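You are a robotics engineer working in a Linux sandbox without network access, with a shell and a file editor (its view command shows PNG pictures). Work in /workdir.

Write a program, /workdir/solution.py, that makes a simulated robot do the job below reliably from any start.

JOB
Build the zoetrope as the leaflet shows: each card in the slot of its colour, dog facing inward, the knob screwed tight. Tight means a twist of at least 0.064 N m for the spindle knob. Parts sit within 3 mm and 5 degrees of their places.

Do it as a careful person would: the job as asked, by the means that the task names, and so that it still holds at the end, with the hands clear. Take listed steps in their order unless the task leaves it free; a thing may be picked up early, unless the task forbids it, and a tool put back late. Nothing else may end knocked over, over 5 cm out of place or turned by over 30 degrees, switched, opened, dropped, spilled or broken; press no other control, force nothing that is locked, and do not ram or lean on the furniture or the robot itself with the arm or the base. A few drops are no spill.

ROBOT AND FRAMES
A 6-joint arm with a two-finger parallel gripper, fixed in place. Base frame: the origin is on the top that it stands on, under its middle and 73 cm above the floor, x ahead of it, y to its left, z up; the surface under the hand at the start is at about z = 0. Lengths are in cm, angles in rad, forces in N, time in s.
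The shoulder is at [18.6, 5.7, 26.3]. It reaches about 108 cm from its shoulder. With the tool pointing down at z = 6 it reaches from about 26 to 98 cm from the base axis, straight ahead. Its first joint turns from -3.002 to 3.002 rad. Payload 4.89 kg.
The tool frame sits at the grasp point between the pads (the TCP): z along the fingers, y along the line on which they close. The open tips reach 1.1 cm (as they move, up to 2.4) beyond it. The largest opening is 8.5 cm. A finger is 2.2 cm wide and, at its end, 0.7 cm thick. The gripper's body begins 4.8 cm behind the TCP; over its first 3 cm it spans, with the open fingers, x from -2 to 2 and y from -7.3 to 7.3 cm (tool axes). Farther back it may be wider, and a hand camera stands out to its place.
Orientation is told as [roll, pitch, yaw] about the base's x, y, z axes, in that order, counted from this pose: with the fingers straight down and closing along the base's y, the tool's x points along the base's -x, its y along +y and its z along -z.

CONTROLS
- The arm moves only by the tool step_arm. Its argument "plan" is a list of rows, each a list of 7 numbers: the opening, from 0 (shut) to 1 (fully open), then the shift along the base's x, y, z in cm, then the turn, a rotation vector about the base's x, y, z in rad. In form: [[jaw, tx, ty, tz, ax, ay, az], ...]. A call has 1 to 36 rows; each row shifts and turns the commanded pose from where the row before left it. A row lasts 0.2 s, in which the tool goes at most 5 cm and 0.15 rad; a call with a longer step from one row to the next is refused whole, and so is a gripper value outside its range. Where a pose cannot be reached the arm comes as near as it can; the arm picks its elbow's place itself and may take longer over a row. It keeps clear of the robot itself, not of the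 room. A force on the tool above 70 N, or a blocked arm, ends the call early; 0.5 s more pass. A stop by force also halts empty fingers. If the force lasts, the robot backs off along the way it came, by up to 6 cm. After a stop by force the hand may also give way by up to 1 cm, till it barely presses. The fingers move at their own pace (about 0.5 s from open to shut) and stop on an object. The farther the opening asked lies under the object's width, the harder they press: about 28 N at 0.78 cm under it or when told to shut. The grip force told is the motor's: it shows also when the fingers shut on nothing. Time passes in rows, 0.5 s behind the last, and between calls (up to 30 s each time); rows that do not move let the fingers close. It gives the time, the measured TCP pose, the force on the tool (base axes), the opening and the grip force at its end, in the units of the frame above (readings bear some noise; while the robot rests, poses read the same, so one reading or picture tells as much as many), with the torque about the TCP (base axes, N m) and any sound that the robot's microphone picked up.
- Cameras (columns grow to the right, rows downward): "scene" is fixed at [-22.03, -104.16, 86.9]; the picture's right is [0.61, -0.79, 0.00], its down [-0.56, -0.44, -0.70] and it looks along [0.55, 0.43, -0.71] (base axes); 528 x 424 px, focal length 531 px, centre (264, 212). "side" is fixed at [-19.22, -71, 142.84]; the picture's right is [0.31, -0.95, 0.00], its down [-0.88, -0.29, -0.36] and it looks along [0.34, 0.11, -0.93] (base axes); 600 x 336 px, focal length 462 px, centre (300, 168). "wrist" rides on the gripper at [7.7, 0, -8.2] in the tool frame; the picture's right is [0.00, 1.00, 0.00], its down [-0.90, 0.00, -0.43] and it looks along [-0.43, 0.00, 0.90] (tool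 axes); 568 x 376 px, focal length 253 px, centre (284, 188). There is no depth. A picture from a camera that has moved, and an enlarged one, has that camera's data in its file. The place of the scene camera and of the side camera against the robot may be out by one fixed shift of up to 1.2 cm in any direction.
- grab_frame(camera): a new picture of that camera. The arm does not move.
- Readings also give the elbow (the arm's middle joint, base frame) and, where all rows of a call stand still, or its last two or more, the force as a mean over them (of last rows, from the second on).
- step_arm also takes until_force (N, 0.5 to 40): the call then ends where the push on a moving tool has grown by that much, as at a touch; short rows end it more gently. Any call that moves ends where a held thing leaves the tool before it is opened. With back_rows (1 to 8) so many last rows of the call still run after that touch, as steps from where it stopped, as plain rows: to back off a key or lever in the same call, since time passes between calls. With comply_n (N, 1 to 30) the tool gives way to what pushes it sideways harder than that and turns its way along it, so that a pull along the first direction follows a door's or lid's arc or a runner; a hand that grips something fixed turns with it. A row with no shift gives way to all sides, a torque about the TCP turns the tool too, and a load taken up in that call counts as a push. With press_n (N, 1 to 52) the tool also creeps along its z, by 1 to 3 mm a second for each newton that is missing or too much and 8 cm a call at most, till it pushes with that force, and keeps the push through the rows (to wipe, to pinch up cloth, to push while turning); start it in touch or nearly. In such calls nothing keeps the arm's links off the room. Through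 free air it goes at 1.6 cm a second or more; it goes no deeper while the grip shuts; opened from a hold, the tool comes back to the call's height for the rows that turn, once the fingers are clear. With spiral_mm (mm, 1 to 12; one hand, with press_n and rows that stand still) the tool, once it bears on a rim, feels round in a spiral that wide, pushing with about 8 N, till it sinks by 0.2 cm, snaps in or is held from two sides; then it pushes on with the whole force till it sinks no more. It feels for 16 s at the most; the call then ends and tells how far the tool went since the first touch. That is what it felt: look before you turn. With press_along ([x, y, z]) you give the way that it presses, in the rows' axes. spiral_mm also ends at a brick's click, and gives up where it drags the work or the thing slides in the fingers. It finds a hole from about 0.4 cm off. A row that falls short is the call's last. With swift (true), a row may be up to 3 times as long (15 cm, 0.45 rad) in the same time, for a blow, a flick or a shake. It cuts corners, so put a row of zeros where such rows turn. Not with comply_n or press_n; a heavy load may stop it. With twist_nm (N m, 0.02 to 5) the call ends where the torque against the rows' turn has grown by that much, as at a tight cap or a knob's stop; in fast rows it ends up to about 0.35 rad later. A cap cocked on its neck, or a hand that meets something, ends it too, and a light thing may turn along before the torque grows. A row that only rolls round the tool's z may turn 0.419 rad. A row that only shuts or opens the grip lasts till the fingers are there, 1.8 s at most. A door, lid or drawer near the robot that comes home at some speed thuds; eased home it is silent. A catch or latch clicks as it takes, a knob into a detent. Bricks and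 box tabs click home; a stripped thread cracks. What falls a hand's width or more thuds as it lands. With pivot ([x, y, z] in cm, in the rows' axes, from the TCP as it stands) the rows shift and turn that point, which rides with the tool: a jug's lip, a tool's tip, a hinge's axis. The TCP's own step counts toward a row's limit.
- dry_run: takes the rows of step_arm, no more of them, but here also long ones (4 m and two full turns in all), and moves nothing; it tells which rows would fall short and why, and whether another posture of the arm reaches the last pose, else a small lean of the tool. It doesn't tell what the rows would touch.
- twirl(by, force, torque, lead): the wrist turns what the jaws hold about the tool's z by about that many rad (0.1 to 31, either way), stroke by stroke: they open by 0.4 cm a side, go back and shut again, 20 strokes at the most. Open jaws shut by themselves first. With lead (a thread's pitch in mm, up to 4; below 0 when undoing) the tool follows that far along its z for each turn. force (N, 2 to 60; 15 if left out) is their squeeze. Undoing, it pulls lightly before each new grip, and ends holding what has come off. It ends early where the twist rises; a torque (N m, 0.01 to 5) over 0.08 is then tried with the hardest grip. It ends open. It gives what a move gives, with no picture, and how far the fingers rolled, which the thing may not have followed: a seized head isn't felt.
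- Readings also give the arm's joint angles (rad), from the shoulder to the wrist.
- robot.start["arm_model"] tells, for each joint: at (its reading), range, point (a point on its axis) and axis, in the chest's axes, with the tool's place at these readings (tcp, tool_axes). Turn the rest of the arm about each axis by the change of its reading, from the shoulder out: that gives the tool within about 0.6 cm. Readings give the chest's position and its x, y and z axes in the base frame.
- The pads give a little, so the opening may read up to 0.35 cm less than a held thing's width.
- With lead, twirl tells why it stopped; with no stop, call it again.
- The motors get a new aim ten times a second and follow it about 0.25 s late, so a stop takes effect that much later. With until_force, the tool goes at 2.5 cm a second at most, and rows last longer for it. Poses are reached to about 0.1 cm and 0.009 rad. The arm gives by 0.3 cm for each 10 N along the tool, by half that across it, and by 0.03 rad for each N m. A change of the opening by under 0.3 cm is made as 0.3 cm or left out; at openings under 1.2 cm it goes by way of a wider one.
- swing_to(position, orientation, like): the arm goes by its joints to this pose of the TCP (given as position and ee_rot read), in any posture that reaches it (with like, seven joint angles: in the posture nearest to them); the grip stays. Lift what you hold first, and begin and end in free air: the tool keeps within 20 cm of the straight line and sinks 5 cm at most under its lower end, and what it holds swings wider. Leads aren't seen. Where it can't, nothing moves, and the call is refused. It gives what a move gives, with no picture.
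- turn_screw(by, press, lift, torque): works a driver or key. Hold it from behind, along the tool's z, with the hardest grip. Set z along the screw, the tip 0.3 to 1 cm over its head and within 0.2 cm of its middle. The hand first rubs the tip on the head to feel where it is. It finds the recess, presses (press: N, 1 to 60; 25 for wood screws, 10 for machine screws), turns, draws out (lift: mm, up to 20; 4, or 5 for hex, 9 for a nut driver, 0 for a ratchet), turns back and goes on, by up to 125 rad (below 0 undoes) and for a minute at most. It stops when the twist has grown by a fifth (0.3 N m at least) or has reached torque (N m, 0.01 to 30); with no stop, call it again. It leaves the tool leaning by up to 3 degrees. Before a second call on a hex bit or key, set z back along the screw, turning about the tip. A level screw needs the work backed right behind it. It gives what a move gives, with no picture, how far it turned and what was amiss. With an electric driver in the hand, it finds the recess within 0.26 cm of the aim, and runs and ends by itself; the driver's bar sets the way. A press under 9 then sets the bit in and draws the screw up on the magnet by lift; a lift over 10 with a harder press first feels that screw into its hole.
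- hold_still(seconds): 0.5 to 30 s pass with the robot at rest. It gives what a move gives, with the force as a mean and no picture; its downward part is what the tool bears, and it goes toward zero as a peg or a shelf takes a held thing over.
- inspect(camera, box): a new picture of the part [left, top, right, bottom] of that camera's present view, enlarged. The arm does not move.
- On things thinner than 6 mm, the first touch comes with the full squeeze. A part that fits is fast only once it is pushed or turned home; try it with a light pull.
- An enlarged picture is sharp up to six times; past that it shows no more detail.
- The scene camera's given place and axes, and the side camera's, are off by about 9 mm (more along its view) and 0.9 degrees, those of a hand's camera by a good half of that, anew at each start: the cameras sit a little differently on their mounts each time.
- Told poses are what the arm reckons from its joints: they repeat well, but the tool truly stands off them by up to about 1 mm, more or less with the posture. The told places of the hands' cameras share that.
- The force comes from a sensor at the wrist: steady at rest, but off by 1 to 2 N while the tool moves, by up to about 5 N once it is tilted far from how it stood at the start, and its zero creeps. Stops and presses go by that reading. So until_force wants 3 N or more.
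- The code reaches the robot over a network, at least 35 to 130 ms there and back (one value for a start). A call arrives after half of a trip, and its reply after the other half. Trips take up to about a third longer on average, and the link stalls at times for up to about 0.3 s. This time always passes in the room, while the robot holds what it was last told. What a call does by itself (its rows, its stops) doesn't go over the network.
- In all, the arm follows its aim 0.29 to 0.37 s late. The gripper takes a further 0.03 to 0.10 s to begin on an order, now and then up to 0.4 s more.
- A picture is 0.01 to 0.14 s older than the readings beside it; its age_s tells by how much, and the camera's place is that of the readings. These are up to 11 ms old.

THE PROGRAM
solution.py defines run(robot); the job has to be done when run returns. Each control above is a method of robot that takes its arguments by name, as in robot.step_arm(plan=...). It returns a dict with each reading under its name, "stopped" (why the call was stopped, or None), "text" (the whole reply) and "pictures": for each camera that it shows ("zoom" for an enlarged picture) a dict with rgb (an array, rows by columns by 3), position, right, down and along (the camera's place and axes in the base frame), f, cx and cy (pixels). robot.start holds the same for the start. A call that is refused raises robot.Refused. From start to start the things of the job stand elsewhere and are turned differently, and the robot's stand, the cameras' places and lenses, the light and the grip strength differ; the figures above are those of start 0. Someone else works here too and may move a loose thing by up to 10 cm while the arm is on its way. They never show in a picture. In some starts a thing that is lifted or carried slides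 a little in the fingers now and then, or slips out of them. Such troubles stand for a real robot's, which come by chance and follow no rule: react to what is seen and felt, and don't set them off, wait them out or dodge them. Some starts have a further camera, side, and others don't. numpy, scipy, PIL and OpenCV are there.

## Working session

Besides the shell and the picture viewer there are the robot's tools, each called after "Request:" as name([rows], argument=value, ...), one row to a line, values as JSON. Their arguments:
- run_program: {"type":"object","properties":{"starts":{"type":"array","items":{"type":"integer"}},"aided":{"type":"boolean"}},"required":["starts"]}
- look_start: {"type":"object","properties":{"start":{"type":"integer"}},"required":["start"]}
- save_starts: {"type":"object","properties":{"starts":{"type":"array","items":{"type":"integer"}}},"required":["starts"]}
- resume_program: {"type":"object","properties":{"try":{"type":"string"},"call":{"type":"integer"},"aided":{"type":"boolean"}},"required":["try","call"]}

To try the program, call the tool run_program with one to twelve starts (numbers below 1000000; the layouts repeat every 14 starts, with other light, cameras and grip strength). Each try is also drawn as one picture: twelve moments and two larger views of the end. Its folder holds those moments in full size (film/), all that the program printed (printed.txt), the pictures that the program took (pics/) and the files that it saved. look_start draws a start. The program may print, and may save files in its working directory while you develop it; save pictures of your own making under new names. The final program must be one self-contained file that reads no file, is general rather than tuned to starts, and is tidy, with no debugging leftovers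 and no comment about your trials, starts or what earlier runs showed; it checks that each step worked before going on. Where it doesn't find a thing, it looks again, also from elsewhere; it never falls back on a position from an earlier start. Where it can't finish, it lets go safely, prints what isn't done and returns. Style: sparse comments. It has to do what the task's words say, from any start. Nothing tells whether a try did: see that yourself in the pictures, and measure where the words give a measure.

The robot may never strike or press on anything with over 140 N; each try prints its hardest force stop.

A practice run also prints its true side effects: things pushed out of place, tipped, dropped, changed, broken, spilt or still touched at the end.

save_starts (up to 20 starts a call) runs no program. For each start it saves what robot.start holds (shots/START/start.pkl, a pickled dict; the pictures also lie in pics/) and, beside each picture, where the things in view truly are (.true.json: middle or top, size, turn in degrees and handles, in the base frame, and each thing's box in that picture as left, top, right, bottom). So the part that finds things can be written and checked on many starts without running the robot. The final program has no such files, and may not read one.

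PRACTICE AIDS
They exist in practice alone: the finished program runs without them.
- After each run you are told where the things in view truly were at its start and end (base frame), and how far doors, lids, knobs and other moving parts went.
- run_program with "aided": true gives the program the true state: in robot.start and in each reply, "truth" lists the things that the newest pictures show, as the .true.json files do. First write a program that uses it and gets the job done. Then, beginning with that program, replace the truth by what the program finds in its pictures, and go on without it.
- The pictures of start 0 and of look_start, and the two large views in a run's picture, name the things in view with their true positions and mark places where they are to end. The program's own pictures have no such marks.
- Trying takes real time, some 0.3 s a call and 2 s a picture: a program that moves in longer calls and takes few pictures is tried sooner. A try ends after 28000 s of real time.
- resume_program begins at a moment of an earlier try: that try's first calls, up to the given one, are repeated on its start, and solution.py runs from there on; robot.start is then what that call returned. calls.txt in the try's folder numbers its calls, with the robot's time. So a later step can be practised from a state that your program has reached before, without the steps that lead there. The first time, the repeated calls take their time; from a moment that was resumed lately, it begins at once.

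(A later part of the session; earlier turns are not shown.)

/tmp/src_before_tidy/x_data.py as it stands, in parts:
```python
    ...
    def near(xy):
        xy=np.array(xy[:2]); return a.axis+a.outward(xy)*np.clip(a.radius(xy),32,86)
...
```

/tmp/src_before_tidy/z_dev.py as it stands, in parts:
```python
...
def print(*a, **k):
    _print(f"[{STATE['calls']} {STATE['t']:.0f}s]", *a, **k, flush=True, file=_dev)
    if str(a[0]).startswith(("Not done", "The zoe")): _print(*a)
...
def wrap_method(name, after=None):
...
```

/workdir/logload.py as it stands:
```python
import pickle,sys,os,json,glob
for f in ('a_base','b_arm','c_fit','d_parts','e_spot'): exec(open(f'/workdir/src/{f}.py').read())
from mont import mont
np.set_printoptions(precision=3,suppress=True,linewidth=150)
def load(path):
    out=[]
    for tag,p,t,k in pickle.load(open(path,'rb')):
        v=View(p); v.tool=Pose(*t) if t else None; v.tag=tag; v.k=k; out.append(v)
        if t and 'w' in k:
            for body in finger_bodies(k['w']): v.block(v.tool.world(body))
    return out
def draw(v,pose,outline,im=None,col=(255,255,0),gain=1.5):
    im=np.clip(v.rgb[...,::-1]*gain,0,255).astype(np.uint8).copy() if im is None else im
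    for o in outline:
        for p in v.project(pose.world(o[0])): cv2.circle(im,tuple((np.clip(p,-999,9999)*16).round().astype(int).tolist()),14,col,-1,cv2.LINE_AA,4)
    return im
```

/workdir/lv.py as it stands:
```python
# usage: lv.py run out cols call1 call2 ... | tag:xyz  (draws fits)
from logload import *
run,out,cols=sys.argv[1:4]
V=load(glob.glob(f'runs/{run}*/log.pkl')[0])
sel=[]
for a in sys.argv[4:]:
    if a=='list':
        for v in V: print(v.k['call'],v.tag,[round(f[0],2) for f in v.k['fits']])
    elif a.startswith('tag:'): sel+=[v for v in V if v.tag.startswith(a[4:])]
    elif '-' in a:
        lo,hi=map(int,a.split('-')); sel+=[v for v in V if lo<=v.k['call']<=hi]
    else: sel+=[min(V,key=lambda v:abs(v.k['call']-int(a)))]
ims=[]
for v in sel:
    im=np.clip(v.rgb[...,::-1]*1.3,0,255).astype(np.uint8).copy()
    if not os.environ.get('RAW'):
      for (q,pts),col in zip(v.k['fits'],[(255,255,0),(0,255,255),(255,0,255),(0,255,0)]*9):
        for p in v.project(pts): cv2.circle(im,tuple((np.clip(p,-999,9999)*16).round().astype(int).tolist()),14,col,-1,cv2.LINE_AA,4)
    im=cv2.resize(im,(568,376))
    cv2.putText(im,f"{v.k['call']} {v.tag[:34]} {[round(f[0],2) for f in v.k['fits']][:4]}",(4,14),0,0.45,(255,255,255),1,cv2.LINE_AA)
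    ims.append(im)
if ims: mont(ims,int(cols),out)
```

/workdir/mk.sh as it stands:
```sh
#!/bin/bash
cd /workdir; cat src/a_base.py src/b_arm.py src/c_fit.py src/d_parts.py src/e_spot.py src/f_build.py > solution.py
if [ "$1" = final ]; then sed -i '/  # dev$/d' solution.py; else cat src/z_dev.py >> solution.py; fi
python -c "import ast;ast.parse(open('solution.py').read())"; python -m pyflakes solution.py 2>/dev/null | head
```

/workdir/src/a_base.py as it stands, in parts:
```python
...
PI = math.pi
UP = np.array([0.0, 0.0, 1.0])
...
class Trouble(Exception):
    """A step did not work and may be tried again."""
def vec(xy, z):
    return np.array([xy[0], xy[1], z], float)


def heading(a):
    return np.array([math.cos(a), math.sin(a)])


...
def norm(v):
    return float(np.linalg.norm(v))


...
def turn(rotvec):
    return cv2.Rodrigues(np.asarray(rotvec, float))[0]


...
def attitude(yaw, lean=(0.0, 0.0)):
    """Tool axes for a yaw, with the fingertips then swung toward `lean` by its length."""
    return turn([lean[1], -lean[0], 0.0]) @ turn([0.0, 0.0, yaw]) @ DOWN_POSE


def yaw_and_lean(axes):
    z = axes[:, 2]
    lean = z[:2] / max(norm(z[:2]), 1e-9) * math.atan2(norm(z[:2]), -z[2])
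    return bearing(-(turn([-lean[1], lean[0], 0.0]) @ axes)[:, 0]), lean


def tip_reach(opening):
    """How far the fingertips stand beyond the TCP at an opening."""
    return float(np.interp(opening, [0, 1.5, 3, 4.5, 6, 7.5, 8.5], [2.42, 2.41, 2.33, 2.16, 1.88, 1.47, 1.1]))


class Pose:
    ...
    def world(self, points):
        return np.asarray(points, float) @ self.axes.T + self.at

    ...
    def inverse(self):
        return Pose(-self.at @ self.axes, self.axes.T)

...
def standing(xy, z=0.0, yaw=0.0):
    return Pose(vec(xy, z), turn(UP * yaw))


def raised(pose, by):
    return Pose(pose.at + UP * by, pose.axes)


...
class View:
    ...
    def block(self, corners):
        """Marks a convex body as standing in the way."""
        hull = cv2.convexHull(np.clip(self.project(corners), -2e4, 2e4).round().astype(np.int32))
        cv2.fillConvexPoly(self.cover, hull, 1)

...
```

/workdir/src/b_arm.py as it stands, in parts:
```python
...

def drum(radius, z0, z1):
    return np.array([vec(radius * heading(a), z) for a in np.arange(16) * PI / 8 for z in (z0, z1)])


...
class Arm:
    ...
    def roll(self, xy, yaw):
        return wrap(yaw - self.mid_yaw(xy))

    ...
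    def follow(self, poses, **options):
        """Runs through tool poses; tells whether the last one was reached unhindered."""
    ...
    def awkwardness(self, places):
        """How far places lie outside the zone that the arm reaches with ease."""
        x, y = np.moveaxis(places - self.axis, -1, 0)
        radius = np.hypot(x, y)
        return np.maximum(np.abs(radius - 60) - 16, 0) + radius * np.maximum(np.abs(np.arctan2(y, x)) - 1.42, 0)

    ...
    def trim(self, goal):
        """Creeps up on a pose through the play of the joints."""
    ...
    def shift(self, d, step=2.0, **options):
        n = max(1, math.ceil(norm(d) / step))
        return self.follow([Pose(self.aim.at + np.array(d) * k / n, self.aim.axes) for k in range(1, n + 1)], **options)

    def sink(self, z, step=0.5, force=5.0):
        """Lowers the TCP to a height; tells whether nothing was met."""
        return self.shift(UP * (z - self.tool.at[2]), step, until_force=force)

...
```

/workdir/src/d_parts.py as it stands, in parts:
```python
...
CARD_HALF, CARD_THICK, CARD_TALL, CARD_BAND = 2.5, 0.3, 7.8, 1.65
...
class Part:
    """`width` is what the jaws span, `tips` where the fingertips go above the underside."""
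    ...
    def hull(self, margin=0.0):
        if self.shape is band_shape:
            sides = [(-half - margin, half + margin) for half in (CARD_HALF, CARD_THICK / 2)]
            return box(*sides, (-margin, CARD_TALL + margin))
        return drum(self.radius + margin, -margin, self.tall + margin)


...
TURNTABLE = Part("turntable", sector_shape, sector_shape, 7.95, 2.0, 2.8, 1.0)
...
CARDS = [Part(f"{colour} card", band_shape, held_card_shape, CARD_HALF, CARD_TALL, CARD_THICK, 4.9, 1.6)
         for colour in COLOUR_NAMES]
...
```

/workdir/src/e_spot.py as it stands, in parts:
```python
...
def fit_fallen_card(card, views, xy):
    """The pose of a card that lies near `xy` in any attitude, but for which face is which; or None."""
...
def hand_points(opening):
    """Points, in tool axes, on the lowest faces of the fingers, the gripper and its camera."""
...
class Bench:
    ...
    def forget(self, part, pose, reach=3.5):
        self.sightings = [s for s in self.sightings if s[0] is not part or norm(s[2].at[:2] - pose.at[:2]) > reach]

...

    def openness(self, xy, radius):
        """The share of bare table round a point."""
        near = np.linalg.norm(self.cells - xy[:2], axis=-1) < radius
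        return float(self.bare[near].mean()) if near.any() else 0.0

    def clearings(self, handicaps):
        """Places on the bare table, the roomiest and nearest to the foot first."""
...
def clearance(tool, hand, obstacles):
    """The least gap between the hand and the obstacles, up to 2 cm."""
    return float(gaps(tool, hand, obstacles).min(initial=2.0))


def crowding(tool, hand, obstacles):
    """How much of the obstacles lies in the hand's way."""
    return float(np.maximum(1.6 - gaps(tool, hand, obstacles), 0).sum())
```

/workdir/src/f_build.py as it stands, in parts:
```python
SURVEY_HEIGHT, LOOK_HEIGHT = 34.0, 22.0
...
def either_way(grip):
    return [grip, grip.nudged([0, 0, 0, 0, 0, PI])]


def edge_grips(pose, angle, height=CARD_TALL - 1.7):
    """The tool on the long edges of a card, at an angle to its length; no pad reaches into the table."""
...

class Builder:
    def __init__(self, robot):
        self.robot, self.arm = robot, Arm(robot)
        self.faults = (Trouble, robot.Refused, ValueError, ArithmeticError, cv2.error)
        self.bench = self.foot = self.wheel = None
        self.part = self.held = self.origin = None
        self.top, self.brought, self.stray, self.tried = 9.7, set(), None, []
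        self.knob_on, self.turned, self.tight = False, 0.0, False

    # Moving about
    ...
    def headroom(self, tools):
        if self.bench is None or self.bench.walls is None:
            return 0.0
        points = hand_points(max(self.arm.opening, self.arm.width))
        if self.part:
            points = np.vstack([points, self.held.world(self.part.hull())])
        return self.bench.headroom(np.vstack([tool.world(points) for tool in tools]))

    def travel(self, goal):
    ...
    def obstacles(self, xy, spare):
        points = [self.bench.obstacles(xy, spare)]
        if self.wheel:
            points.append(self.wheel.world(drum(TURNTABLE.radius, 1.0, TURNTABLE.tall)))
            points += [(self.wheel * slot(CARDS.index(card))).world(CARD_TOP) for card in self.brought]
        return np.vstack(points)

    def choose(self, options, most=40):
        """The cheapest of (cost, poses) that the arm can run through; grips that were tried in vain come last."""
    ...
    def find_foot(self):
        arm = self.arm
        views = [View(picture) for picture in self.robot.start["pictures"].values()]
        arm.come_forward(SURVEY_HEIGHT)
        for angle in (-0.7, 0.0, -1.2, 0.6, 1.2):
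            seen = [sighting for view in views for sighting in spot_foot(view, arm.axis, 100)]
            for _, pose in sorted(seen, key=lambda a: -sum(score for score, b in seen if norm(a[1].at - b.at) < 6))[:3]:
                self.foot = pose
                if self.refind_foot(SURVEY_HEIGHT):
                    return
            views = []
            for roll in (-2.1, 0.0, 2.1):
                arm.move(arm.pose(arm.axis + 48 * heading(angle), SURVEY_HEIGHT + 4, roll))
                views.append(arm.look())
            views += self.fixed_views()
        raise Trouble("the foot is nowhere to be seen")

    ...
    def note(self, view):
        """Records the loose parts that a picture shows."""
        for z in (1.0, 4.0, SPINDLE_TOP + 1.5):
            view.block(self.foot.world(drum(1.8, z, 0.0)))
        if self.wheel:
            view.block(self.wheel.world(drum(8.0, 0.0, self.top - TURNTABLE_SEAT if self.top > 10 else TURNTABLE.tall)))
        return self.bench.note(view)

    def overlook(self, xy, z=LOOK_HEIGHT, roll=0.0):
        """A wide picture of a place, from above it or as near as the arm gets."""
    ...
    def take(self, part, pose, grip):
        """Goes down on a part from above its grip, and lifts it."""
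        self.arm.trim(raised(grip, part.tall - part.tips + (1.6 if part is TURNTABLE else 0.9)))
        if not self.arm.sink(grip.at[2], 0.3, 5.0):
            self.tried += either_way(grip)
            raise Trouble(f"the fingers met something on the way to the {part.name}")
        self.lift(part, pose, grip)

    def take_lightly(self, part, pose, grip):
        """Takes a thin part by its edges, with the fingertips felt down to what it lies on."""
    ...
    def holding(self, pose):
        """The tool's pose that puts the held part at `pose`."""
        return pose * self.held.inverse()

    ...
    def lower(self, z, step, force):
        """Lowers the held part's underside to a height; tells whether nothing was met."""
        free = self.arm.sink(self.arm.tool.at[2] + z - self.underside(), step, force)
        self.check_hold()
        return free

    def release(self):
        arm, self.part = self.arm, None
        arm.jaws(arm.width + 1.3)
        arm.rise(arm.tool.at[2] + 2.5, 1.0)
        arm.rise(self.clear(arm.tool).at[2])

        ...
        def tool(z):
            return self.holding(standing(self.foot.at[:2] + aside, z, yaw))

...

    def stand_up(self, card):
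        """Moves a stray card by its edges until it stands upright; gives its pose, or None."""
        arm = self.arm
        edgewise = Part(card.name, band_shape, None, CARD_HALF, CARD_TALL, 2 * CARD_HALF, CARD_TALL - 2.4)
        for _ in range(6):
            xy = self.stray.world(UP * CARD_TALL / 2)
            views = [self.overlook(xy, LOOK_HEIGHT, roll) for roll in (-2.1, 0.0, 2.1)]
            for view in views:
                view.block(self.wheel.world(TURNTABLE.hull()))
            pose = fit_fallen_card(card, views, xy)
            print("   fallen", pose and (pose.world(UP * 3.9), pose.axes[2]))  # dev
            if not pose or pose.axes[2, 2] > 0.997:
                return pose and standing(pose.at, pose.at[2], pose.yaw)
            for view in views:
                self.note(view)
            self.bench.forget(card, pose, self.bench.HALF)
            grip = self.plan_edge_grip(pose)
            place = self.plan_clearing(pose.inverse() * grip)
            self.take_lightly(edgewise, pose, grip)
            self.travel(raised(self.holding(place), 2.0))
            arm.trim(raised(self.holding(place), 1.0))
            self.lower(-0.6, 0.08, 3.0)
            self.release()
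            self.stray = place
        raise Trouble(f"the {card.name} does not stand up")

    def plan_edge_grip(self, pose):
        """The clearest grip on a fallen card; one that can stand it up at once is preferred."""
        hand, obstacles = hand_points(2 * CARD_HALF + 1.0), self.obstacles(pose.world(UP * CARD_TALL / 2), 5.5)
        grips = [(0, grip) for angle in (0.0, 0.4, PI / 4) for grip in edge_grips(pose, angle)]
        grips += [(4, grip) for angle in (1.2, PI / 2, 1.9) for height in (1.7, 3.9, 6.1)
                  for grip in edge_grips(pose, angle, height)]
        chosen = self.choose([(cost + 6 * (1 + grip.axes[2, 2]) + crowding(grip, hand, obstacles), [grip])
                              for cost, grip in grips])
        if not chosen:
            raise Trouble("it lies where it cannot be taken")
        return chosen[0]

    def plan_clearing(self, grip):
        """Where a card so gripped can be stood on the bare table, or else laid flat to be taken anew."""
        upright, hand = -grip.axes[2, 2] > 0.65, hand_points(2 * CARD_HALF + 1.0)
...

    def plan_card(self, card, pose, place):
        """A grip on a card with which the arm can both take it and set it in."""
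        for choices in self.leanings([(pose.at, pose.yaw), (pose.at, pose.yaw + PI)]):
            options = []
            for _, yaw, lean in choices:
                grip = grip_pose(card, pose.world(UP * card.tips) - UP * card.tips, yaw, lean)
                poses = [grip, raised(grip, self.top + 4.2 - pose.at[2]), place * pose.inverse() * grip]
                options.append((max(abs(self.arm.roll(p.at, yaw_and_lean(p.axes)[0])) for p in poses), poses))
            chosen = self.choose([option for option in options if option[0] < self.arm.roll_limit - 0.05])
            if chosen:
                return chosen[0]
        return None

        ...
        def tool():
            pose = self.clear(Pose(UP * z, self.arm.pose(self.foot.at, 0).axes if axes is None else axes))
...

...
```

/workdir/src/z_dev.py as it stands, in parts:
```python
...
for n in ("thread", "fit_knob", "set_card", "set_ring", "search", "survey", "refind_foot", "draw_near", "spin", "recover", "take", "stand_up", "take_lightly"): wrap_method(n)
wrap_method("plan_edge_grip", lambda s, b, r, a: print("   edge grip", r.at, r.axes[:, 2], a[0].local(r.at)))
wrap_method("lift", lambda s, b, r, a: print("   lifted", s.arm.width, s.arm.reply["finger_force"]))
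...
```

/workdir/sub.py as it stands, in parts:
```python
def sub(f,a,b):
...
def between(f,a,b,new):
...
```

```bash
cd /workdir && grep -v -E "level|fit " runs/048_start100/dev.txt | cut -c1-200 | sed -n 1,140p
```

```text
[2 0s]  > refind_foot
[9 954s]  > survey
[34 991s]    edge grip [ 34.8  -22.35   2.11] [-0.  0. -1.] [0.   2.01 1.7 ]
[35 991s]    clearing [ 65.73 -35.06   0.15] [-0.  1.  0.] (1.047197551196597, array([-0., -0.]))
[35 991s]  > take_lightly green card [ 34.8  -24.05   0.1 ] [ 34.8  -22.35   2.11]
[41 1013s]    ! ['stopped in row 17: the force on the tool changed by as much as was ask'] [34.79, -22.33, 1.9] F [0.0, 0.4, 0.0] w 6.01
[47 1023s]    lifted 5.0 16.7
[52 1041s]    ! ['stopped in row 17: the force on the tool changed by as much as was ask'] [64.9, -36.56, 2.14] F [-0.3, 0.1, 0.1] w 5.0
[52 1041s]      lower -0.6 False 0.11 [-0.3  0.1  0.1]
[65 1062s]    edge grip [ 62.1  -41.39   2.28] [ 0.35  0.61 -0.71] [-0.    2.17  7.21]
[66 1062s]    clearing [ 54.18 -49.84  -0.  ] [-0.  0.  1.] (-0.5235987755982988, array([ 0.68, -0.39]))
[66 1062s]  > take_lightly green card [ 65.67 -35.13   0.11] [ 62.1  -41.39   2.28]
[72 1086s]    ! ['stopped in row 17: the force on the tool changed by as much as was ask'] [62.09, -41.42, 2.12] F [0.3, -0.6, 1.5] w 6.05
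[78 1095s]    lifted 5.0 16.8
[86 1113s] NOTE fresh; tool z in card [-0.   -0.71 -0.7 ]
[87 1117s]    ! ['stopped in row 14: the force on the tool changed by as much as was ask'] [52.31, -48.74, 7.48] F [0.9, 0.1, -1.2] w 5.0
[87 1117s]      lower -0.6 False 0.19 [ 0.9  0.1 -1.2]
[92 1123s] NOTE a [0. 0.] F [ 0.9  0.1 -1.2] 0 (0, array([0. , 0. , 3.9])) (90, array([ 0. , -4.4,  0.2])) (90, array([ 0. , -4.4,  0.2])) FELL
[106 1143s]    edge grip [ 56.05 -50.98   2.11] [-0. -0. -1.] [ 0.   -1.92  1.7 ]
[107 1143s]    clearing [ 59.8  -35.89   0.15] [-0. -1.  0.] (-0.5235987755982994, array([-0., -0.]))
[107 1143s]  > take_lightly green card [ 54.57 -50.14   0.18] [ 56.05 -50.98   2.11]
[117 1169s]    ! ['stopped in row 17: the force on the tool changed by as much as was ask'] [56.03, -51.02, 1.93] F [0.1, 0.5, 0.1] w 6.01
[123 1178s]    ! ['heard: thud', 'stopped in row 7: the held thing left the tool; the commanded pose is '] [56.03, -51.02, 14.91] F [0.4, -0.3, -0.7] w 4.72
[123 1178s] NOTE trouble it slipped out of the fingers
[123 1178s]  > recover
[129 1184s]    NOTE after green card | picture card [57.6, -51.8, 0.2] 90
[140 1198s]    edge grip [ 55.75 -50.71   2.11] [ 0.  0. -1.] [-0.   -2.01  1.7 ]
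[141 1198s]    clearing [ 59.8  -35.89   0.15] [ 0. -1.  0.] (-0.5235987755982998, array([0., 0.]))
[141 1198s]  > take_lightly green card [ 54.28 -49.85   0.1 ] [ 55.75 -50.71   2.11]
[151 1224s]    ! ['stopped in row 18: the force on the tool changed by as much as was ask'] [55.76, -50.73, 1.95] F [0.2, 0.0, 0.0] w 6.05
[157 1234s]    lifted 5.0 21.1
[161 1248s]    ! ['stopped in row 17: the force on the tool changed by as much as was ask'] [61.26, -36.71, 2.14] F [0.3, -0.5, -0.4] w 5.0
[161 1248s]      lower -0.6 False 0.09 [ 0.3 -0.5 -0.4]
[174 1266s]    edge grip [ 66.01 -39.47   2.28] [-0.61  0.35 -0.71] [ 0.   -2.16  7.21]
[175 1266s]    clearing [ 55.38 -49.24  -0.  ] [0. 0. 1.] (-0.5235987755982996, array([ 0.68, -0.39]))
[175 1266s]  > take_lightly green card [ 59.77 -35.87   0.12] [ 66.01 -39.47   2.28]
[184 1292s]    ! ['stopped in row 16: the force on the tool changed by as much as was ask'] [66.02, -39.49, 2.12] F [-1.8, -0.8, 0.8] w 6.01
[190 1301s]    ! ['out of reach, approached as far as the arm can: row 7 (row 7: joint 3 '] [66.01, -39.43, 15.04] F [-1.5, -0.8, -0.8] w 5.0
[190 1301s]    lifted 5.0 16.3
[191 1303s]    ! ['out of reach, approached as far as the arm can: row 2 (row 2: joint 3 '] [65.81, -39.4, 16.88] F [-1.5, -0.6, -0.7] w 5.0
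[199 1320s] NOTE fresh; tool z in card [ 0.    0.71 -0.71]
[200 1323s]    ! ['stopped in row 14: the force on the tool changed by as much as was ask'] [53.49, -48.23, 7.43] F [0.9, 0.5, -0.8] w 5.0
[200 1323s]      lower -0.6 False 0.08 [ 0.9  0.5 -0.8]
[207 1333s] NOTE s [0. 0.] F [ 0.9  0.5 -0.8] 5.11 (1, array([-0. , -0. ,  3.9])) (90, array([-0. ,  4.4,  0.2])) (90, array([-0. ,  4.4,  0.2])) FELL
[221 1352s]    edge grip [ 57.31 -50.29   2.11] [-0. -0. -1.] [-0.    2.04  1.7 ]
[222 1352s]    clearing [ 65.13 -34.46   0.15] [-0.  1. -0.] (1.0471975511965974, array([ 0., -0.]))
[222 1352s]  > take_lightly green card [ 55.83 -49.44   0.06] [ 57.31 -50.29   2.11]
[233 1384s]    ! ['stopped in row 17: the force on the tool changed by as much as was ask'] [57.29, -50.27, 1.92] F [0.0, 0.3, 0.2] w 6.01
[239 1393s]    lifted 5.0 20.4
[249 1420s]    ! ['stopped in row 17: the force on the tool changed by as much as was ask'] [64.29, -35.86, 2.13] F [0.6, -0.8, -0.2] w 5.0
[249 1420s]      lower -0.6 False 0.05 [ 0.6 -0.8 -0.2]
[262 1442s]    edge grip [ 61.5  -40.68   2.28] [ 0.35  0.61 -0.71] [-0.   -2.15  7.21]
[263 1442s]    clearing [ 54.18 -49.84   0.  ] [0. 0. 1.] (-0.5235987755982994, array([ 0.68, -0.39]))
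[263 1442s]  > take_lightly green card [ 65.11 -34.44   0.13] [ 61.5  -40.68   2.28]
[271 1468s]    ! ['stopped in row 17: the force on the tool changed by as much as was ask'] [61.47, -40.64, 2.14] F [0.8, -0.5, 1.6] w 6.01
[277 1477s]    lifted 5.0 16.2
[278 1482s]    ! ['heard: thud', 'stopped in row 18: the held thing left the tool; the commanded pose is'] [52.86, -48.29, 23.22] F [0.3, 0.7, -1.3] w 4.72
[278 1482s] NOTE trouble it slipped out of the fingers
[278 1482s]  > recover
[284 1488s]    NOTE after green card | picture card [63.7, -45.1, 0.2] 90
[294 1502s]    edge grip [ 66.99 -44.99   2.28] [-0.71 -0.03 -0.71] [0.   2.07 7.21]
[295 1502s]    clearing [ 60.78 -33.04  -0.  ] [0. 0. 1.] (1.0471975511965979, array([0.39, 0.68]))
[295 1502s]  > take_lightly green card [ 59.79 -45.33   0.21] [ 66.99 -44.99   2.28]
[301 1522s]    ! ['stopped in row 17: the force on the tool changed by as much as was ask'] [66.97, -44.99, 2.14] F [-1.5, -0.6, -0.4] w 6.05
[307 1533s]    ! ['out of reach, approached as far as the arm can: row 8 (row 8: joint 3 '] [66.9, -44.89, 16.87] F [-1.8, -0.3, -1.6] w 5.0
[307 1533s]    lifted 5.0 16.6
[316 1551s] NOTE fresh; tool z in card [-0.   -0.7  -0.71]
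[317 1555s]    ! ['stopped in row 15: the force on the tool changed by as much as was ask'] [59.74, -34.88, 7.39] F [0.5, -0.4, 1.4] w 5.0
[317 1555s]      lower -0.6 False 0.03 [ 0.5 -0.4  1.4]
[323 1564s] NOTE p [0. 0.] F [-0.7 -0.5  3.9] 0 (1, array([ 0. , -0. ,  3.9])) (0, array([ 0. , -0. ,  3.9])) (0, array([ 0. , -0. ,  3.9])) 
[328 1574s]    ! ['stopped in row 16: the force on the tool changed by as much as was ask'] [59.75, -34.84, 7.27] F [0.2, -0.5, 0.9] w 5.0
[328 1574s]      lower -0.6 False -0.01 [ 0.2 -0.5  0.9]
[336 1586s] NOTE ps [0.01 0.63] F [ 0.2 -0.1  1.5] 5.11 (1, array([ 0. , -0. ,  3.9])) (1, array([ 0. , -0. ,  3.9])) (1, array([ 0. , -0. ,  3.9])) 
[346 1601s]    ! ['stopped in row 16: the force on the tool changed by as much as was ask'] [59.73, -34.87, 7.32] F [0.6, -0.5, 0.9] w 5.0
[346 1601s]      lower -0.6 False 0.04 [ 0.6 -0.5  0.9]
[351 1608s] NOTE a [-0.36  0.63] F [ 0.6 -0.5  0.9] 0 (1, array([-0.1, -0.1,  3.9])) (90, array([-0.1,  4.3,  0.2])) (90, array([-0.1,  4.3,  0.2])) FELL
[364 1629s]    edge grip [ 59.73 -35.     2.11] [ 0. -0. -1.] [0.   1.99 1.7 ]
[365 1629s]    clearing [ 48.48 -51.04   0.15] [-0.  1.  0.] (-3.141592653589793, array([0., 0.]))
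[365 1629s]  > take_lightly green card [ 60.57 -33.52   0.12] [ 59.73 -35.     2.11]
[375 1652s]    ! ['stopped in row 17: the force on the tool changed by as much as was ask'] [59.77, -34.98, 1.91] F [-0.1, -0.3, 0.2] w 6.01
[381 1662s]    lifted 5.0 16.4
[387 1683s]    ! ['stopped in row 15: the force on the tool changed by as much as was ask'] [50.13, -51.04, 2.15] F [0.6, 0.1, -0.1] w 5.0
[387 1683s]      lower -0.6 False 0.13 [ 0.6  0.1 -0.1]
[400 1698s]    edge grip [ 55.62 -51.08   2.28] [-0.71 -0.   -0.71] [-0.   -2.19  7.21]
[401 1698s]    clearing [ 63.78 -37.84  -0.  ] [-0.  0.  1.] (-0.5235987755982993, array([ 0.68, -0.39]))
[401 1698s]  > take_lightly green card [ 48.41 -51.1    0.09] [ 55.62 -51.08   2.28]
[411 1723s]    ! ['stopped in row 15: the force on the tool changed by as much as was ask'] [55.59, -51.13, 2.16] F [-1.0, -1.2, 0.1] w 6.05
[417 1732s]    lifted 5.0 17.0
[420 1744s] NOTE fresh; tool z in card [ 0.    0.71 -0.7 ]
[421 1748s]    ! ['stopped in row 15: the force on the tool changed by as much as was ask'] [61.89, -36.73, 7.4] F [0.9, 0.2, -0.9] w 5.0
[421 1748s]      lower -0.6 False 0.1 [ 0.9  0.2 -0.9]
[428 1758s] NOTE s [0. 0.] F [ 0.9  0.2 -0.9] 5.11 (0, array([ 0. , -0.1,  3.9])) (90, array([-0.1,  4.3,  0.2])) (90, array([-0.1,  4.3,  0.2])) FELL
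[442 1776s]    edge grip [ 65.57 -38.86   2.11] [ 0. -0. -1.] [-0.   -1.93  1.7 ]
[445 1776s]    clearing [ 55.98 -45.34   0.15] [ 0. -1. -0.] (-1.5707963267948966, array([ 0., -0.]))
[445 1776s]  > take_lightly green card [ 64.09 -38.01   0.18] [ 65.57 -38.86   2.11]
[455 1803s]    ! ['stopped in row 19: the force on the tool changed by as much as was ask'] [65.56, -38.84, 1.91] F [0.0, -0.6, 0.3] w 6.01
[461 1812s]    lifted 5.0 15.8
[470 1832s]    ! ['stopped in row 15: the force on the tool changed by as much as was ask'] [55.96, -47.05, 2.16] F [0.4, -0.7, 0.1] w 5.0
[470 1832s]      lower -0.6 False 0.21 [ 0.4 -0.7  0.1]
[483 1850s]    edge grip [ 55.96 -52.63   2.28] [-0.    0.71 -0.71] [-0.    2.14  7.21]
[484 1850s]    clearing [ 61.98 -34.84  -0.  ] [-0.  0.  1.] (0.5235987755982987, array([0.68, 0.39]))
[484 1850s]  > take_lightly green card [ 55.94 -45.42   0.14] [ 55.96 -52.63   2.28]
[494 1876s]    ! ['stopped in row 17: the force on the tool changed by as much as was ask'] [55.96, -52.55, 2.12] F [-0.2, -1.1, 1.8] w 6.05
[500 1885s]    ! ['stopped in row 5: the held thing left the tool; the commanded pose is '] [55.98, -52.73, 12.67] F [-0.1, -1.3, -0.1] w 4.75
[500 1885s] NOTE trouble it slipped out of the fingers
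[500 1885s]  > recover
[507 1893s]    NOTE after green card | picture card [56.0, -50.5, 0.2] 90
[517 1907s]    edge grip [ 56.03 -53.85   2.28] [-0.01  0.71 -0.71] [ 0.   -2.14  7.21]
[518 1907s]    clearing [ 63.18 -37.84   0.  ] [0. 0. 1.] (0.5235987755982989, array([0.68, 0.39]))
[518 1907s]  > take_lightly green card [ 55.93 -46.65   0.14] [ 56.03 -53.85   2.28]
[528 1934s]    ! ['stopped in row 16: the force on the tool changed by as much as was ask'] [56.03, -53.85, 2.1] F [0.1, -0.9, 0.9] w 6.05
[534 1944s]    lifted 5.0 16.7
[535 1948s]    ! ['heard: thud', 'stopped in row 21: the held thing left the tool; the commanded pose is'] [61.29, -38.95, 23.55] F [1.1, -0.9, -0.4] w 4.75
[535 1948s] NOTE trouble it slipped out of the fingers
[535 1948s]  > recover
[541 1957s]    NOTE after green card | picture card [59.4, -31.8, 2.5] 90
[541 1957s]    NOTE after green card | picture card [74.0, -29.8, 5.5] 3
[550 1971s] Traceback (most recent call last):
  File "solution.py", line 1914, in run
    grip = b.plan_edge_grip(pose); place = b.plan_clearing(pose.inverse() * grip)
  File "solution.py", line 1843, in wrapped
    r = f(self, *a, **k)
  File "solution.py", line 1623, in plan_edge_grip
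    hand, obstacles = hand_points(2 * CARD_HALF + 1.0), self.obstacles(pose.world(UP * CARD_TALL / 2), 5.5)
                                                                       ^^^^^^^^^^
AttributeError: 'NoneType' object has no attribute 'world'
```

```bash
cd /workdir && grep -c "left the tool" runs/0{38,40,41,42,44,45,46,47}_*/dev.txt | grep -v ":0"; grep -c -i "slipped" runs/043_*/printed.txt | grep -v ":0"; cat runs/043_start100/printed.txt runs/043_start109/printed.txt | cut -c1-150; RAW=1 python lv.py 048 /tmp/a.png 2 541-550
```

```text
runs/041_start66/dev.txt:2
runs/042_start80/dev.txt:1
runs/044_start100/dev.txt:1
runs/047_start100/dev.txt:1
runs/043_start100/printed.txt:1
runs/043_start101/printed.txt:1
runs/043_start106/printed.txt:1
runs/043_start109/printed.txt:1
  the yellow card stopped 0.9 cm above its seat
Trouble with the green card: it slipped out of the fingers
Trouble with the green card: the green card is nowhere to be seen
Trouble with the green card: the green card is nowhere to be seen
Trouble with the green card: the green card is nowhere to be seen
Trouble with the green card: the green card is nowhere to be seen
Not done: the green card, the teal card, the blue card, the purple card, the pink card, the ring
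Trouble with the green card: it slipped out of the fingers
Trouble with the green card: the green card is out of reach
Trouble with the green card: the green card is out of reach
Trouble with the green card: the green card is out of reach
Trouble with the green card: the green card is out of reach
Not done: the green card, the teal card, the blue card, the purple card, the pink card, the ring
```

View /tmp/a.png

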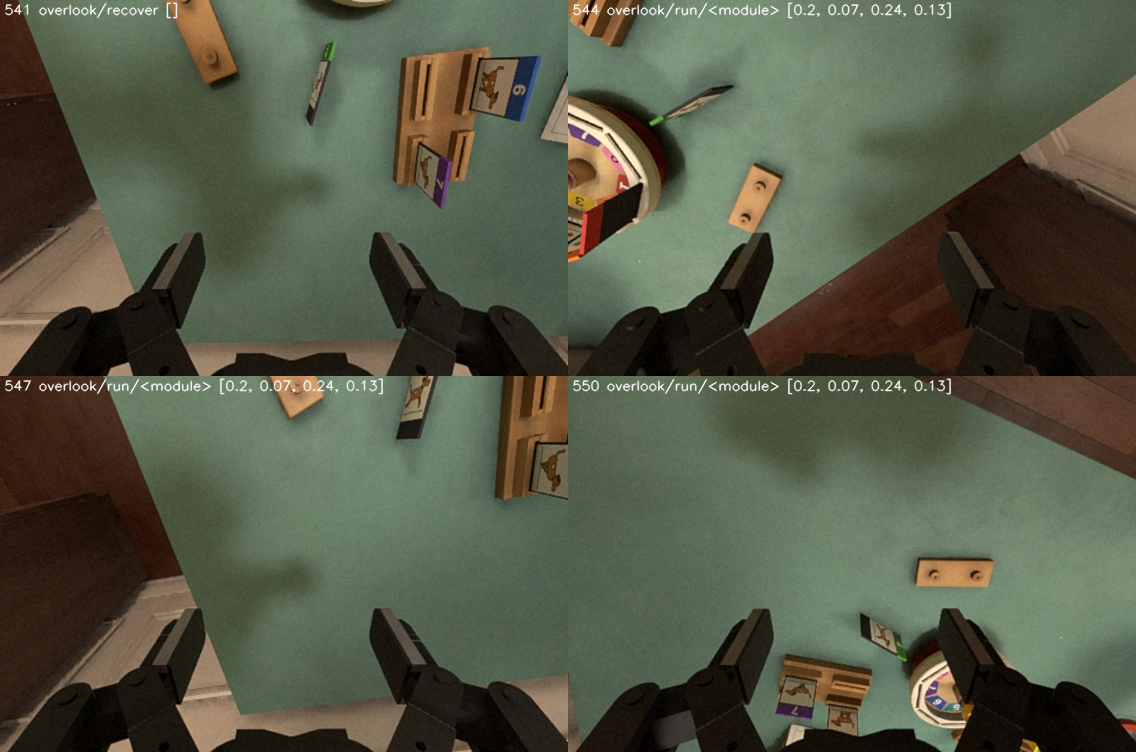

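```bash
cd /workdir && cat > /tmp/ed.py <<'EOF'
from sub import *
sub(F, '''class Builder:
''', '''def face_grips(pose):
    """The tool on the faces of a card that stands on any edge or corner."""
    normal, corners = pose.axes[:, 1], pose.world(CARDS[0].hull())
    if abs(normal[2]) > 0.66:
        return []
    down, centre = -uphill(pose), corners.mean(0)
    depth = ((corners - centre) @ down).min() + 2.2 - tip_reach(CARD_THICK)
    return either_way(Pose(centre + depth * down, np.column_stack([np.cross(normal, down), normal, down])))


def uphill(pose):
    """The steepest way up in the plane of a card or of the pads."""
    way = UP - pose.axes[:, 1] * pose.axes[2, 1]
    return way / norm(way)


def set_down_pose(grip):
    """How a card that the tool holds at `grip` is put on the table: upright if possible, else so as to lie flat."""
    if -grip.axes[2, 2] > 0.65:
        axes = np.eye(3)
    elif abs(grip.axes[0, 1]) > 0.5:
        axes = turn([-math.copysign(PI / 2, grip.axes[1, 2]), 0.0, 0.0])
    else:
        axes = attitude(0.0, (0.0, 0.45)) @ grip.axes.T
    corners = CARDS[0].hull() @ axes.T
    return Pose(-vec(corners.mean(0), corners[:, 2].min()), axes)


class Builder:
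''')
sub(F, '''        self.arm.trim(raised(grip, part.tall - part.tips + (1.6 if part is TURNTABLE else 0.9)))
        if not self.arm.sink(grip.at[2], 0.3, 5.0):
''', '''        way = uphill(grip) * (part.tall - part.tips + (1.6 if part is TURNTABLE else 0.9))
        self.arm.trim(Pose(grip.at + way, grip.axes))
        if not self.arm.shift(-way, 0.3, until_force=5.0):
''')
sub(F, '''        arm = self.arm
        self.tried += either_way(grip)
        arm.opening = part.width + 1.0
''', '''        arm = self.arm
        self.tried += either_way(grip)
        arm.opening = part.width + 1.0
''')
between(F, '''    def stand_up(self, card):''', '''    def plan_card(self''', '''    def stand_up(self, card):
        """Moves a stray card until it stands upright; gives its pose, or None if it is not seen."""
        arm = self.arm
        edgewise = Part(card.name, band_shape, None, CARD_HALF, CARD_TALL, 2 * CARD_HALF, CARD_TALL - 2.4)
        for _ in range(8):
            xy = self.stray.world(UP * CARD_TALL / 2)
            views = [self.overlook(xy, LOOK_HEIGHT, roll) for roll in (-2.1, 0.0, 2.1)]
            for view in views:
                view.block(self.wheel.world(TURNTABLE.hull()))
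            pose = fit_fallen_card(card, views, xy)
            print("   fallen", pose and (pose.world(UP * 3.9), pose.axes[2]))  # dev
            if not pose or pose.axes[2, 2] > 0.997:
                return pose and standing(pose.at, pose.at[2], pose.yaw)
            for view in views:
                self.note(view)
            self.bench.forget(card, pose, self.bench.HALF)
            self.bench.vacate(pose.world(card.hull(0.8)))
            self.stray, grip = pose, self.plan_stray_grip(pose)
            place = self.plan_clearing(pose.inverse() * grip, xy)
            if abs(grip.axes[:, 1] @ pose.axes[:, 0]) > 0.5:
                self.take_lightly(edgewise, pose, grip)
            else:
                arm.opening = 2.0
                self.travel(raised(grip, 6.0))
                self.take(card, pose, grip)
            self.travel(raised(self.holding(place), 2.0))
            arm.trim(raised(self.holding(place), 1.0))
            self.lower(place.at[2] - 0.6, 0.08, 3.0)
            if place.axes[2, 2] > 0.9:  # unless it bears on the table, the opening fingers flick it over
                arm.follow([arm.aim] * 6, press_n=3.0, press_along=[0.0, 0.0, -1.0])
            self.release()
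            self.stray = place
        raise Trouble(f"the {card.name} does not stand up")

    def plan_stray_grip(self, pose):
        """The clearest grip on a fallen card; one that can stand it up at once is preferred."""
        obstacles = self.obstacles(pose.world(UP * CARD_TALL / 2), 5.5)
        grips = [(0, grip) for angle in (0.0, 0.4, PI / 4) for grip in edge_grips(pose, angle)]
        grips += [(4, grip) for angle in (1.2, PI / 2, 1.9) for height in (1.7, 3.9, 6.1)
                  for grip in edge_grips(pose, angle, height)]
        options = [(cost + crowding(grip, hand_points(2 * CARD_HALF + 1.0), obstacles), grip) for cost, grip in grips]
        options += [(1 + crowding(grip, hand_points(2.0), obstacles), grip) for grip in face_grips(pose)]
        chosen = self.choose([(cost + 6 * (1 + grip.axes[2, 2]), [grip]) for cost, grip in options])
        if not chosen:
            raise Trouble("it lies where it cannot be taken")
        return chosen[0]

    def plan_clearing(self, grip, near):
        """Where on the bare table a card so gripped can be stood, or else laid to be taken anew."""
        cells, rest, hand = self.bench.cells, set_down_pose(grip), hand_points(2 * CARD_HALF + 1.0)
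        handicaps = 0.7 * self.arm.awkwardness(cells) + 0.04 * np.linalg.norm(cells - near[:2], axis=-1)
        for xy in itertools.islice(self.bench.clearings(handicaps), 10):
            obstacles, options = self.obstacles(xy, 0.0), []
            for yaw in np.arange(12) * PI / 6:
                place = standing(xy, 0.0, yaw) * rest
                tools = [place * grip] + (list(edge_grips(place, PI / 4)) if abs(rest.axes[2, 1]) > 0.9 else [])
                if self.headroom(tools) < 2 and min(clearance(tool, hand, obstacles) for tool in tools) > 1.5:
                    options.append((max(abs(self.arm.roll(xy, yaw_and_lean(tool.axes)[0])) for tool in tools), tools))
            chosen = self.choose(options)
            if chosen:
                return chosen[0] * grip.inverse()
        raise Trouble("there is no room to set a card down")

''')
sub(E, '''    def openness(self, xy, radius):''', '''    def vacate(self, corners):
        """Counts the table under a body as bare, if that lies flat on it."""
        if corners[:, 2].max() < 1.5:
            outline = cv2.convexHull(((corners[:, :2] - self.cells[0, 0]) / self.CELL).round().astype(np.int32))
            self.bare = cv2.fillConvexPoly(self.bare.astype(np.uint8), outline, 1) > 0

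    def openness(self, xy, radius):''')
sub(Z, 'wrap_method("plan_edge_grip"', 'wrap_method("plan_stray_grip"')
EOF
cat sub.py; PYTHONPATH=. python /tmp/ed.py; ./mk.sh; grep -n "def plan_card" src/f_build.py; sed -n '/633 841s/,$p' runs/041_start71/dev.txt | grep -v fit | cut -c1-170 | head -30; python lv.py 041_start71 /tmp/a.png 3 622-634
```

```text
def sub(f,a,b):
    s=open(f).read(); assert s.count(a)==1,(f,a,s.count(a)); open(f,'w').write(s.replace(a,b))
def between(f,a,b,new):
    s=open(f).read(); assert s.count(a)==1,(a,s.count(a)); i=s.index(a); j=s.index(b,i+1); open(f,'w').write(s[:i]+new+s[j:])
A='src/a_base.py';B='src/b_arm.py';C='src/c_fit.py';D='src/d_parts.py';E='src/e_spot.py';F='src/f_build.py';Z='src/z_dev.py'
695:    def plan_card(self, card, pose, place):
[633 841s]    fallen (array([ 27.16, -58.84,   3.1 ]), array([-0.  ,  0.58,  0.81]))
[634 841s]    edge grip [ 26.97 -57.83   6.43] [-0.03  0.16 -0.99] [0.   1.11 7.21]
[635 841s]    clearing [ 13.82 -39.76  -0.  ] [0. 0. 1.] (-1.5707963267948966, array([0.  , 0.79]))
[635 841s]  > take_lightly orange card [ 27.59 -61.08  -0.07] [ 26.97 -57.83   6.43]
[644 859s]    ! ['stopped in row 9: the force on the tool changed by as much as was aske'] [26.95, -57.78, 7.67] F [0.1, -0.7, -0.8] w 6.04
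[644 859s] Trouble with the orange card: the fingers met something on the way to the orange card
[648 864s]  > set_card 1
[648 864s]  > stand_up orange card
[657 877s]    fallen (array([ 27.63, -58.8 ,   3.14]), array([0.  , 0.58, 0.82]))
[658 877s]    edge grip [ 27.28 -57.25   6.47] [ 0.05 -0.21 -0.98] [0.   0.61 7.54]
[659 877s]    clearing [ 10.22 -47.56   0.  ] [0. 0. 1.] (-1.5707963267948966, array([0. , 0.4]))
[659 877s]  > take_lightly orange card [ 28.11 -60.99  -0.05] [ 27.28 -57.25   6.47]
[668 895s]    ! ['stopped in row 8: the force on the tool changed by as much as was aske'] [27.31, -57.28, 7.96] F [-0.1, -0.2, -0.4] w 6.04
[668 895s] Trouble with the orange card: the fingers met something on the way to the orange card
[672 900s]  > set_card 1
[672 900s]  > stand_up orange card
[681 913s]    fallen (array([ 27.59, -58.83,   3.04]), array([0.  , 0.57, 0.82]))
[682 913s]    edge grip [ 27.51 -58.46   6.15] [-0.12  0.55 -0.83] [-0.    1.46  6.67]
[692 913s]    clearing [ 13.97 -35.78   0.15] [0. 1. 0.] (1.0471975511965972, array([0.19, 0.32]))
[692 913s]  > take_lightly orange card [ 28.05 -61.01  -0.16] [ 27.51 -58.46   6.15]
[701 932s]    ! ['stopped in row 8: the force on the tool changed by as much as was aske'] [27.55, -58.52, 6.93] F [0.3, 0.1, 0.1] w 6.04
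[701 932s] Trouble with the orange card: the fingers met something on the way to the orange card
[705 937s]  > set_card 1
[705 937s]  > stand_up orange card
[714 950s]    fallen (array([ 27.59, -58.83,   3.16]), array([-0.  , -0.58,  0.82]))
[715 950s]    edge grip [ 27.77 -59.67   4.46] [-0.11  0.54 -0.83] [ 0.   -1.46  4.47]
[720 950s]    clearing [ 13.97 -35.78   0.15] [-0. -1.  0.] (1.0471975511965979, array([0.19, 0.32]))
[720 950s]  > take_lightly orange card [ 28.06 -61.04  -0.02] [ 27.77 -59.67   4.46]
[729 968s]    ! ['stopped in row 2: the force on the tool changed by as much as was aske'] [27.76, -59.76, 7.73] F [0.1, 3.0, 1.9] w 6.04
[729 968s] Trouble with the orange card: the fingers met something on the way to the orange card
```

View /tmp/a.png

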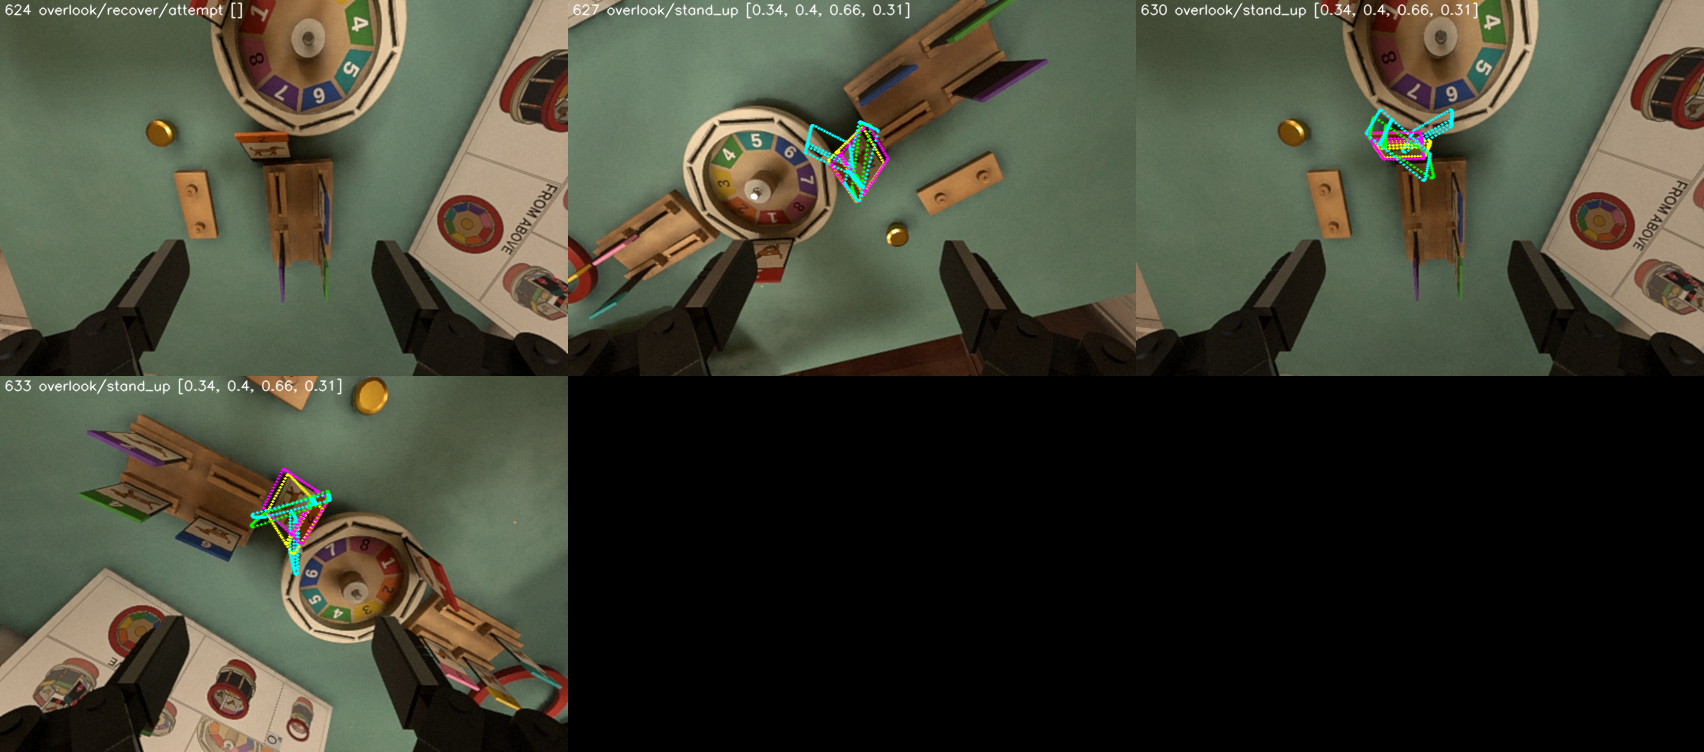

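```bash
cd /workdir && cat > /tmp/ed.py <<'EOF'
from sub import *
between(F, '''    def plan_stray_grip(self, pose):''', '''    def plan_clearing(self''', '''    def plan_stray_grip(self, pose):
        """The clearest grip on a fallen card; one that can stand it up at once is preferred."""
        obstacles, options = self.obstacles(pose.world(UP * CARD_TALL / 2), 5.5), []
        grips = [(0.0, 2 * CARD_HALF + 1.0, grip) for angle in (0.0, 0.4, PI / 4) for grip in edge_grips(pose, angle)]
        grips += [(1.0, 2 * CARD_HALF + 1.0, grip) for angle in (0.6, PI / 4, 1.2, PI / 2, 1.9)
                  for height in (4.6, 3.2, 6.1, 1.7) for grip in edge_grips(pose, angle, height)]
        for cost, opening, grip in grips + [(1.0, 2.0, grip) for grip in face_grips(pose)]:
            hand, inside = hand_points(opening), pose.inverse() * grip
            rest = set_down_pose(inside)
            if (rest * inside).world(hand)[:, 2].min() > -0.5:
                cost += 3 * (1 - rest.axes[2, 2]) + 6 * (1 + grip.axes[2, 2])
                options.append((cost + crowding(grip, hand, obstacles), [grip]))
        chosen = self.choose(options)
        if not chosen:
            raise Trouble("it lies where it cannot be taken")
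        return chosen[0]

''')
sub(A, '''def drum(radius, z0, z1):
    return np.array([vec(radius * heading(a), z) for a in np.arange(16) * PI / 8 for z in (z0, z1)])''',
'''def drum(radius, z0, z1, sides=16):
    return np.array([vec(radius * heading(a), z) for a in np.arange(sides) * 2 * PI / sides for z in (z0, z1)])''')
sub(F, '''self.wheel.world(drum(TURNTABLE.radius, 1.0, TURNTABLE.tall)))''', '''self.wheel.world(drum(TURNTABLE.radius, 1.0, TURNTABLE.tall, 48)))''')
EOF
PYTHONPATH=. python /tmp/ed.py
python res.py 041_start71 "wheel_on(); survey(); b.brought = set(CARDS[:1]); b.stray = standing((27.5, -59))
for i in range(4):
    try:
        print('NOTE', b.stand_up(CARDS[1]).at); break
    except Trouble as e:
        print('NOTE', e); b.recover()
truth('picture')"
```

```text
Traceback (most recent call last):
  File "/tmp/ed.py", line 20, in <module>
    sub(A, '''def drum(radius, z0, z1):
    ~~~^^^^^^^^^^^^^^^^^^^^^^^^^^^^^^^^
        return np.array([vec(radius * heading(a), z) for a in np.arange(16) * PI / 8 for z in (z0, z1)])''',
        ^^^^^^^^^^^^^^^^^^^^^^^^^^^^^^^^^^^^^^^^^^^^^^^^^^^^^^^^^^^^^^^^^^^^^^^^^^^^^^^^^^^^^^^^^^^^^^^^^^^^
    '''def drum(radius, z0, z1, sides=16):
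    ^^^^^^^^^^^^^^^^^^^^^^^^^^^^^^^^^^^^^^
        return np.array([vec(radius * heading(a), z) for a in np.arange(sides) * 2 * PI / sides for z in (z0, z1)])''')
        ^^^^^^^^^^^^^^^^^^^^^^^^^^^^^^^^^^^^^^^^^^^^^^^^^^^^^^^^^^^^^^^^^^^^^^^^^^^^^^^^^^^^^^^^^^^^^^^^^^^^^^^^^^^^^^^
  File "/workdir/sub.py", line 2, in sub
    s=open(f).read(); assert s.count(a)==1,(f,a,s.count(a)); open(f,'w').write(s.replace(a,b))
                             ^^^^^^^^^^^^^
AssertionError: ('src/a_base.py', 'def drum(radius, z0, z1):\n    return np.array([vec(radius * heading(a), z) for a in np.arange(16) * PI / 8 for z in (z0, z1)])', 0)
```

Request:
resume_program(try="041_start71", call=624, aided=true)

```text
start 71: the program ran to its end; ended at 1175 s after 209 calls; force stops 0; side effects: none; picture: runs/049_start71/film.png
truly, at the start (base frame, cm): zoetrope foot middle [29.4, -48.2, 4.1], turned -11.0 degrees; picture card middle [24.7, -33.7, 5.5], turned -78.0 degrees; picture card middle [29.5, -64.4, 5.5], turned -77.0 degrees; picture card middle [27.9, -24.9, 5.5], turned -78.0 degrees; picture card middle [36.2, -71.1, 5.5], turned -77.0 degrees; picture card middle [23.0, -25.9, 5.5], turned -78.0 degrees; picture card middle [34.4, -63.3, 5.5], turned -77.0 degrees; picture card middle [31.3, -72.2, 5.5], turned -77.0 degrees; picture card middle [29.6, -32.7, 5.5], turned -78.0 degrees; slotted turntable middle [43.7, -89.9, 1.4], turned -118.0 degrees; rim ring middle [28.8, -7.1, 0.7], turned 178.0 degrees; bearing collar middle [45.5, -57.6, 0.9], turned -47.0 degrees; nylon washer middle [18.6, -66.2, 2.3], turned 102.0 degrees; nylon washer middle [19.7, -71.7, 2.3], turned 102.0 degrees; spindle knob middle [15.2, -59.5, 1.2], turned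 -63.0 degrees; leaflet middle [59.5, -51.0, 13.3], turned -91.0 degrees
truly, at the end (base frame, cm): zoetrope foot middle [29.4, -48.2, 4.1], turned -11.0 degrees; picture card middle [22.9, -46.2, 8.6], turned 72.0 degrees; picture card middle [13.3, -43.5, 3.9], turned 150.0 degrees; picture card middle [27.9, -23.5, 5.5], turned -80.0 degrees; picture card middle [36.2, -71.1, 5.5], turned -77.0 degrees; picture card middle [23.0, -24.4, 5.5], turned -79.0 degrees; picture card middle [34.4, -63.3, 5.5], turned -77.0 degrees; picture card middle [31.3, -72.2, 5.5], turned -77.0 degrees; picture card middle [29.3, -31.4, 5.5], turned -80.0 degrees; slotted turntable middle [29.4, -48.2, 5.5], turned 72.0 degrees; rim ring middle [28.8, -7.1, 0.7], turned 178.0 degrees; bearing collar middle [29.4, -48.2, 2.9], turned -115.0 degrees; nylon washer middle [29.4, -48.2, 4.0], turned 110.0 degrees; nylon washer middle [29.4, -48.2, 7.1], turned -1.0 degrees; spindle knob middle [15.2, -59.5, 1.2], turned -63.0 degrees; card rack middle [26.1, -27.8, 1.5], turned -80.0 degrees
```

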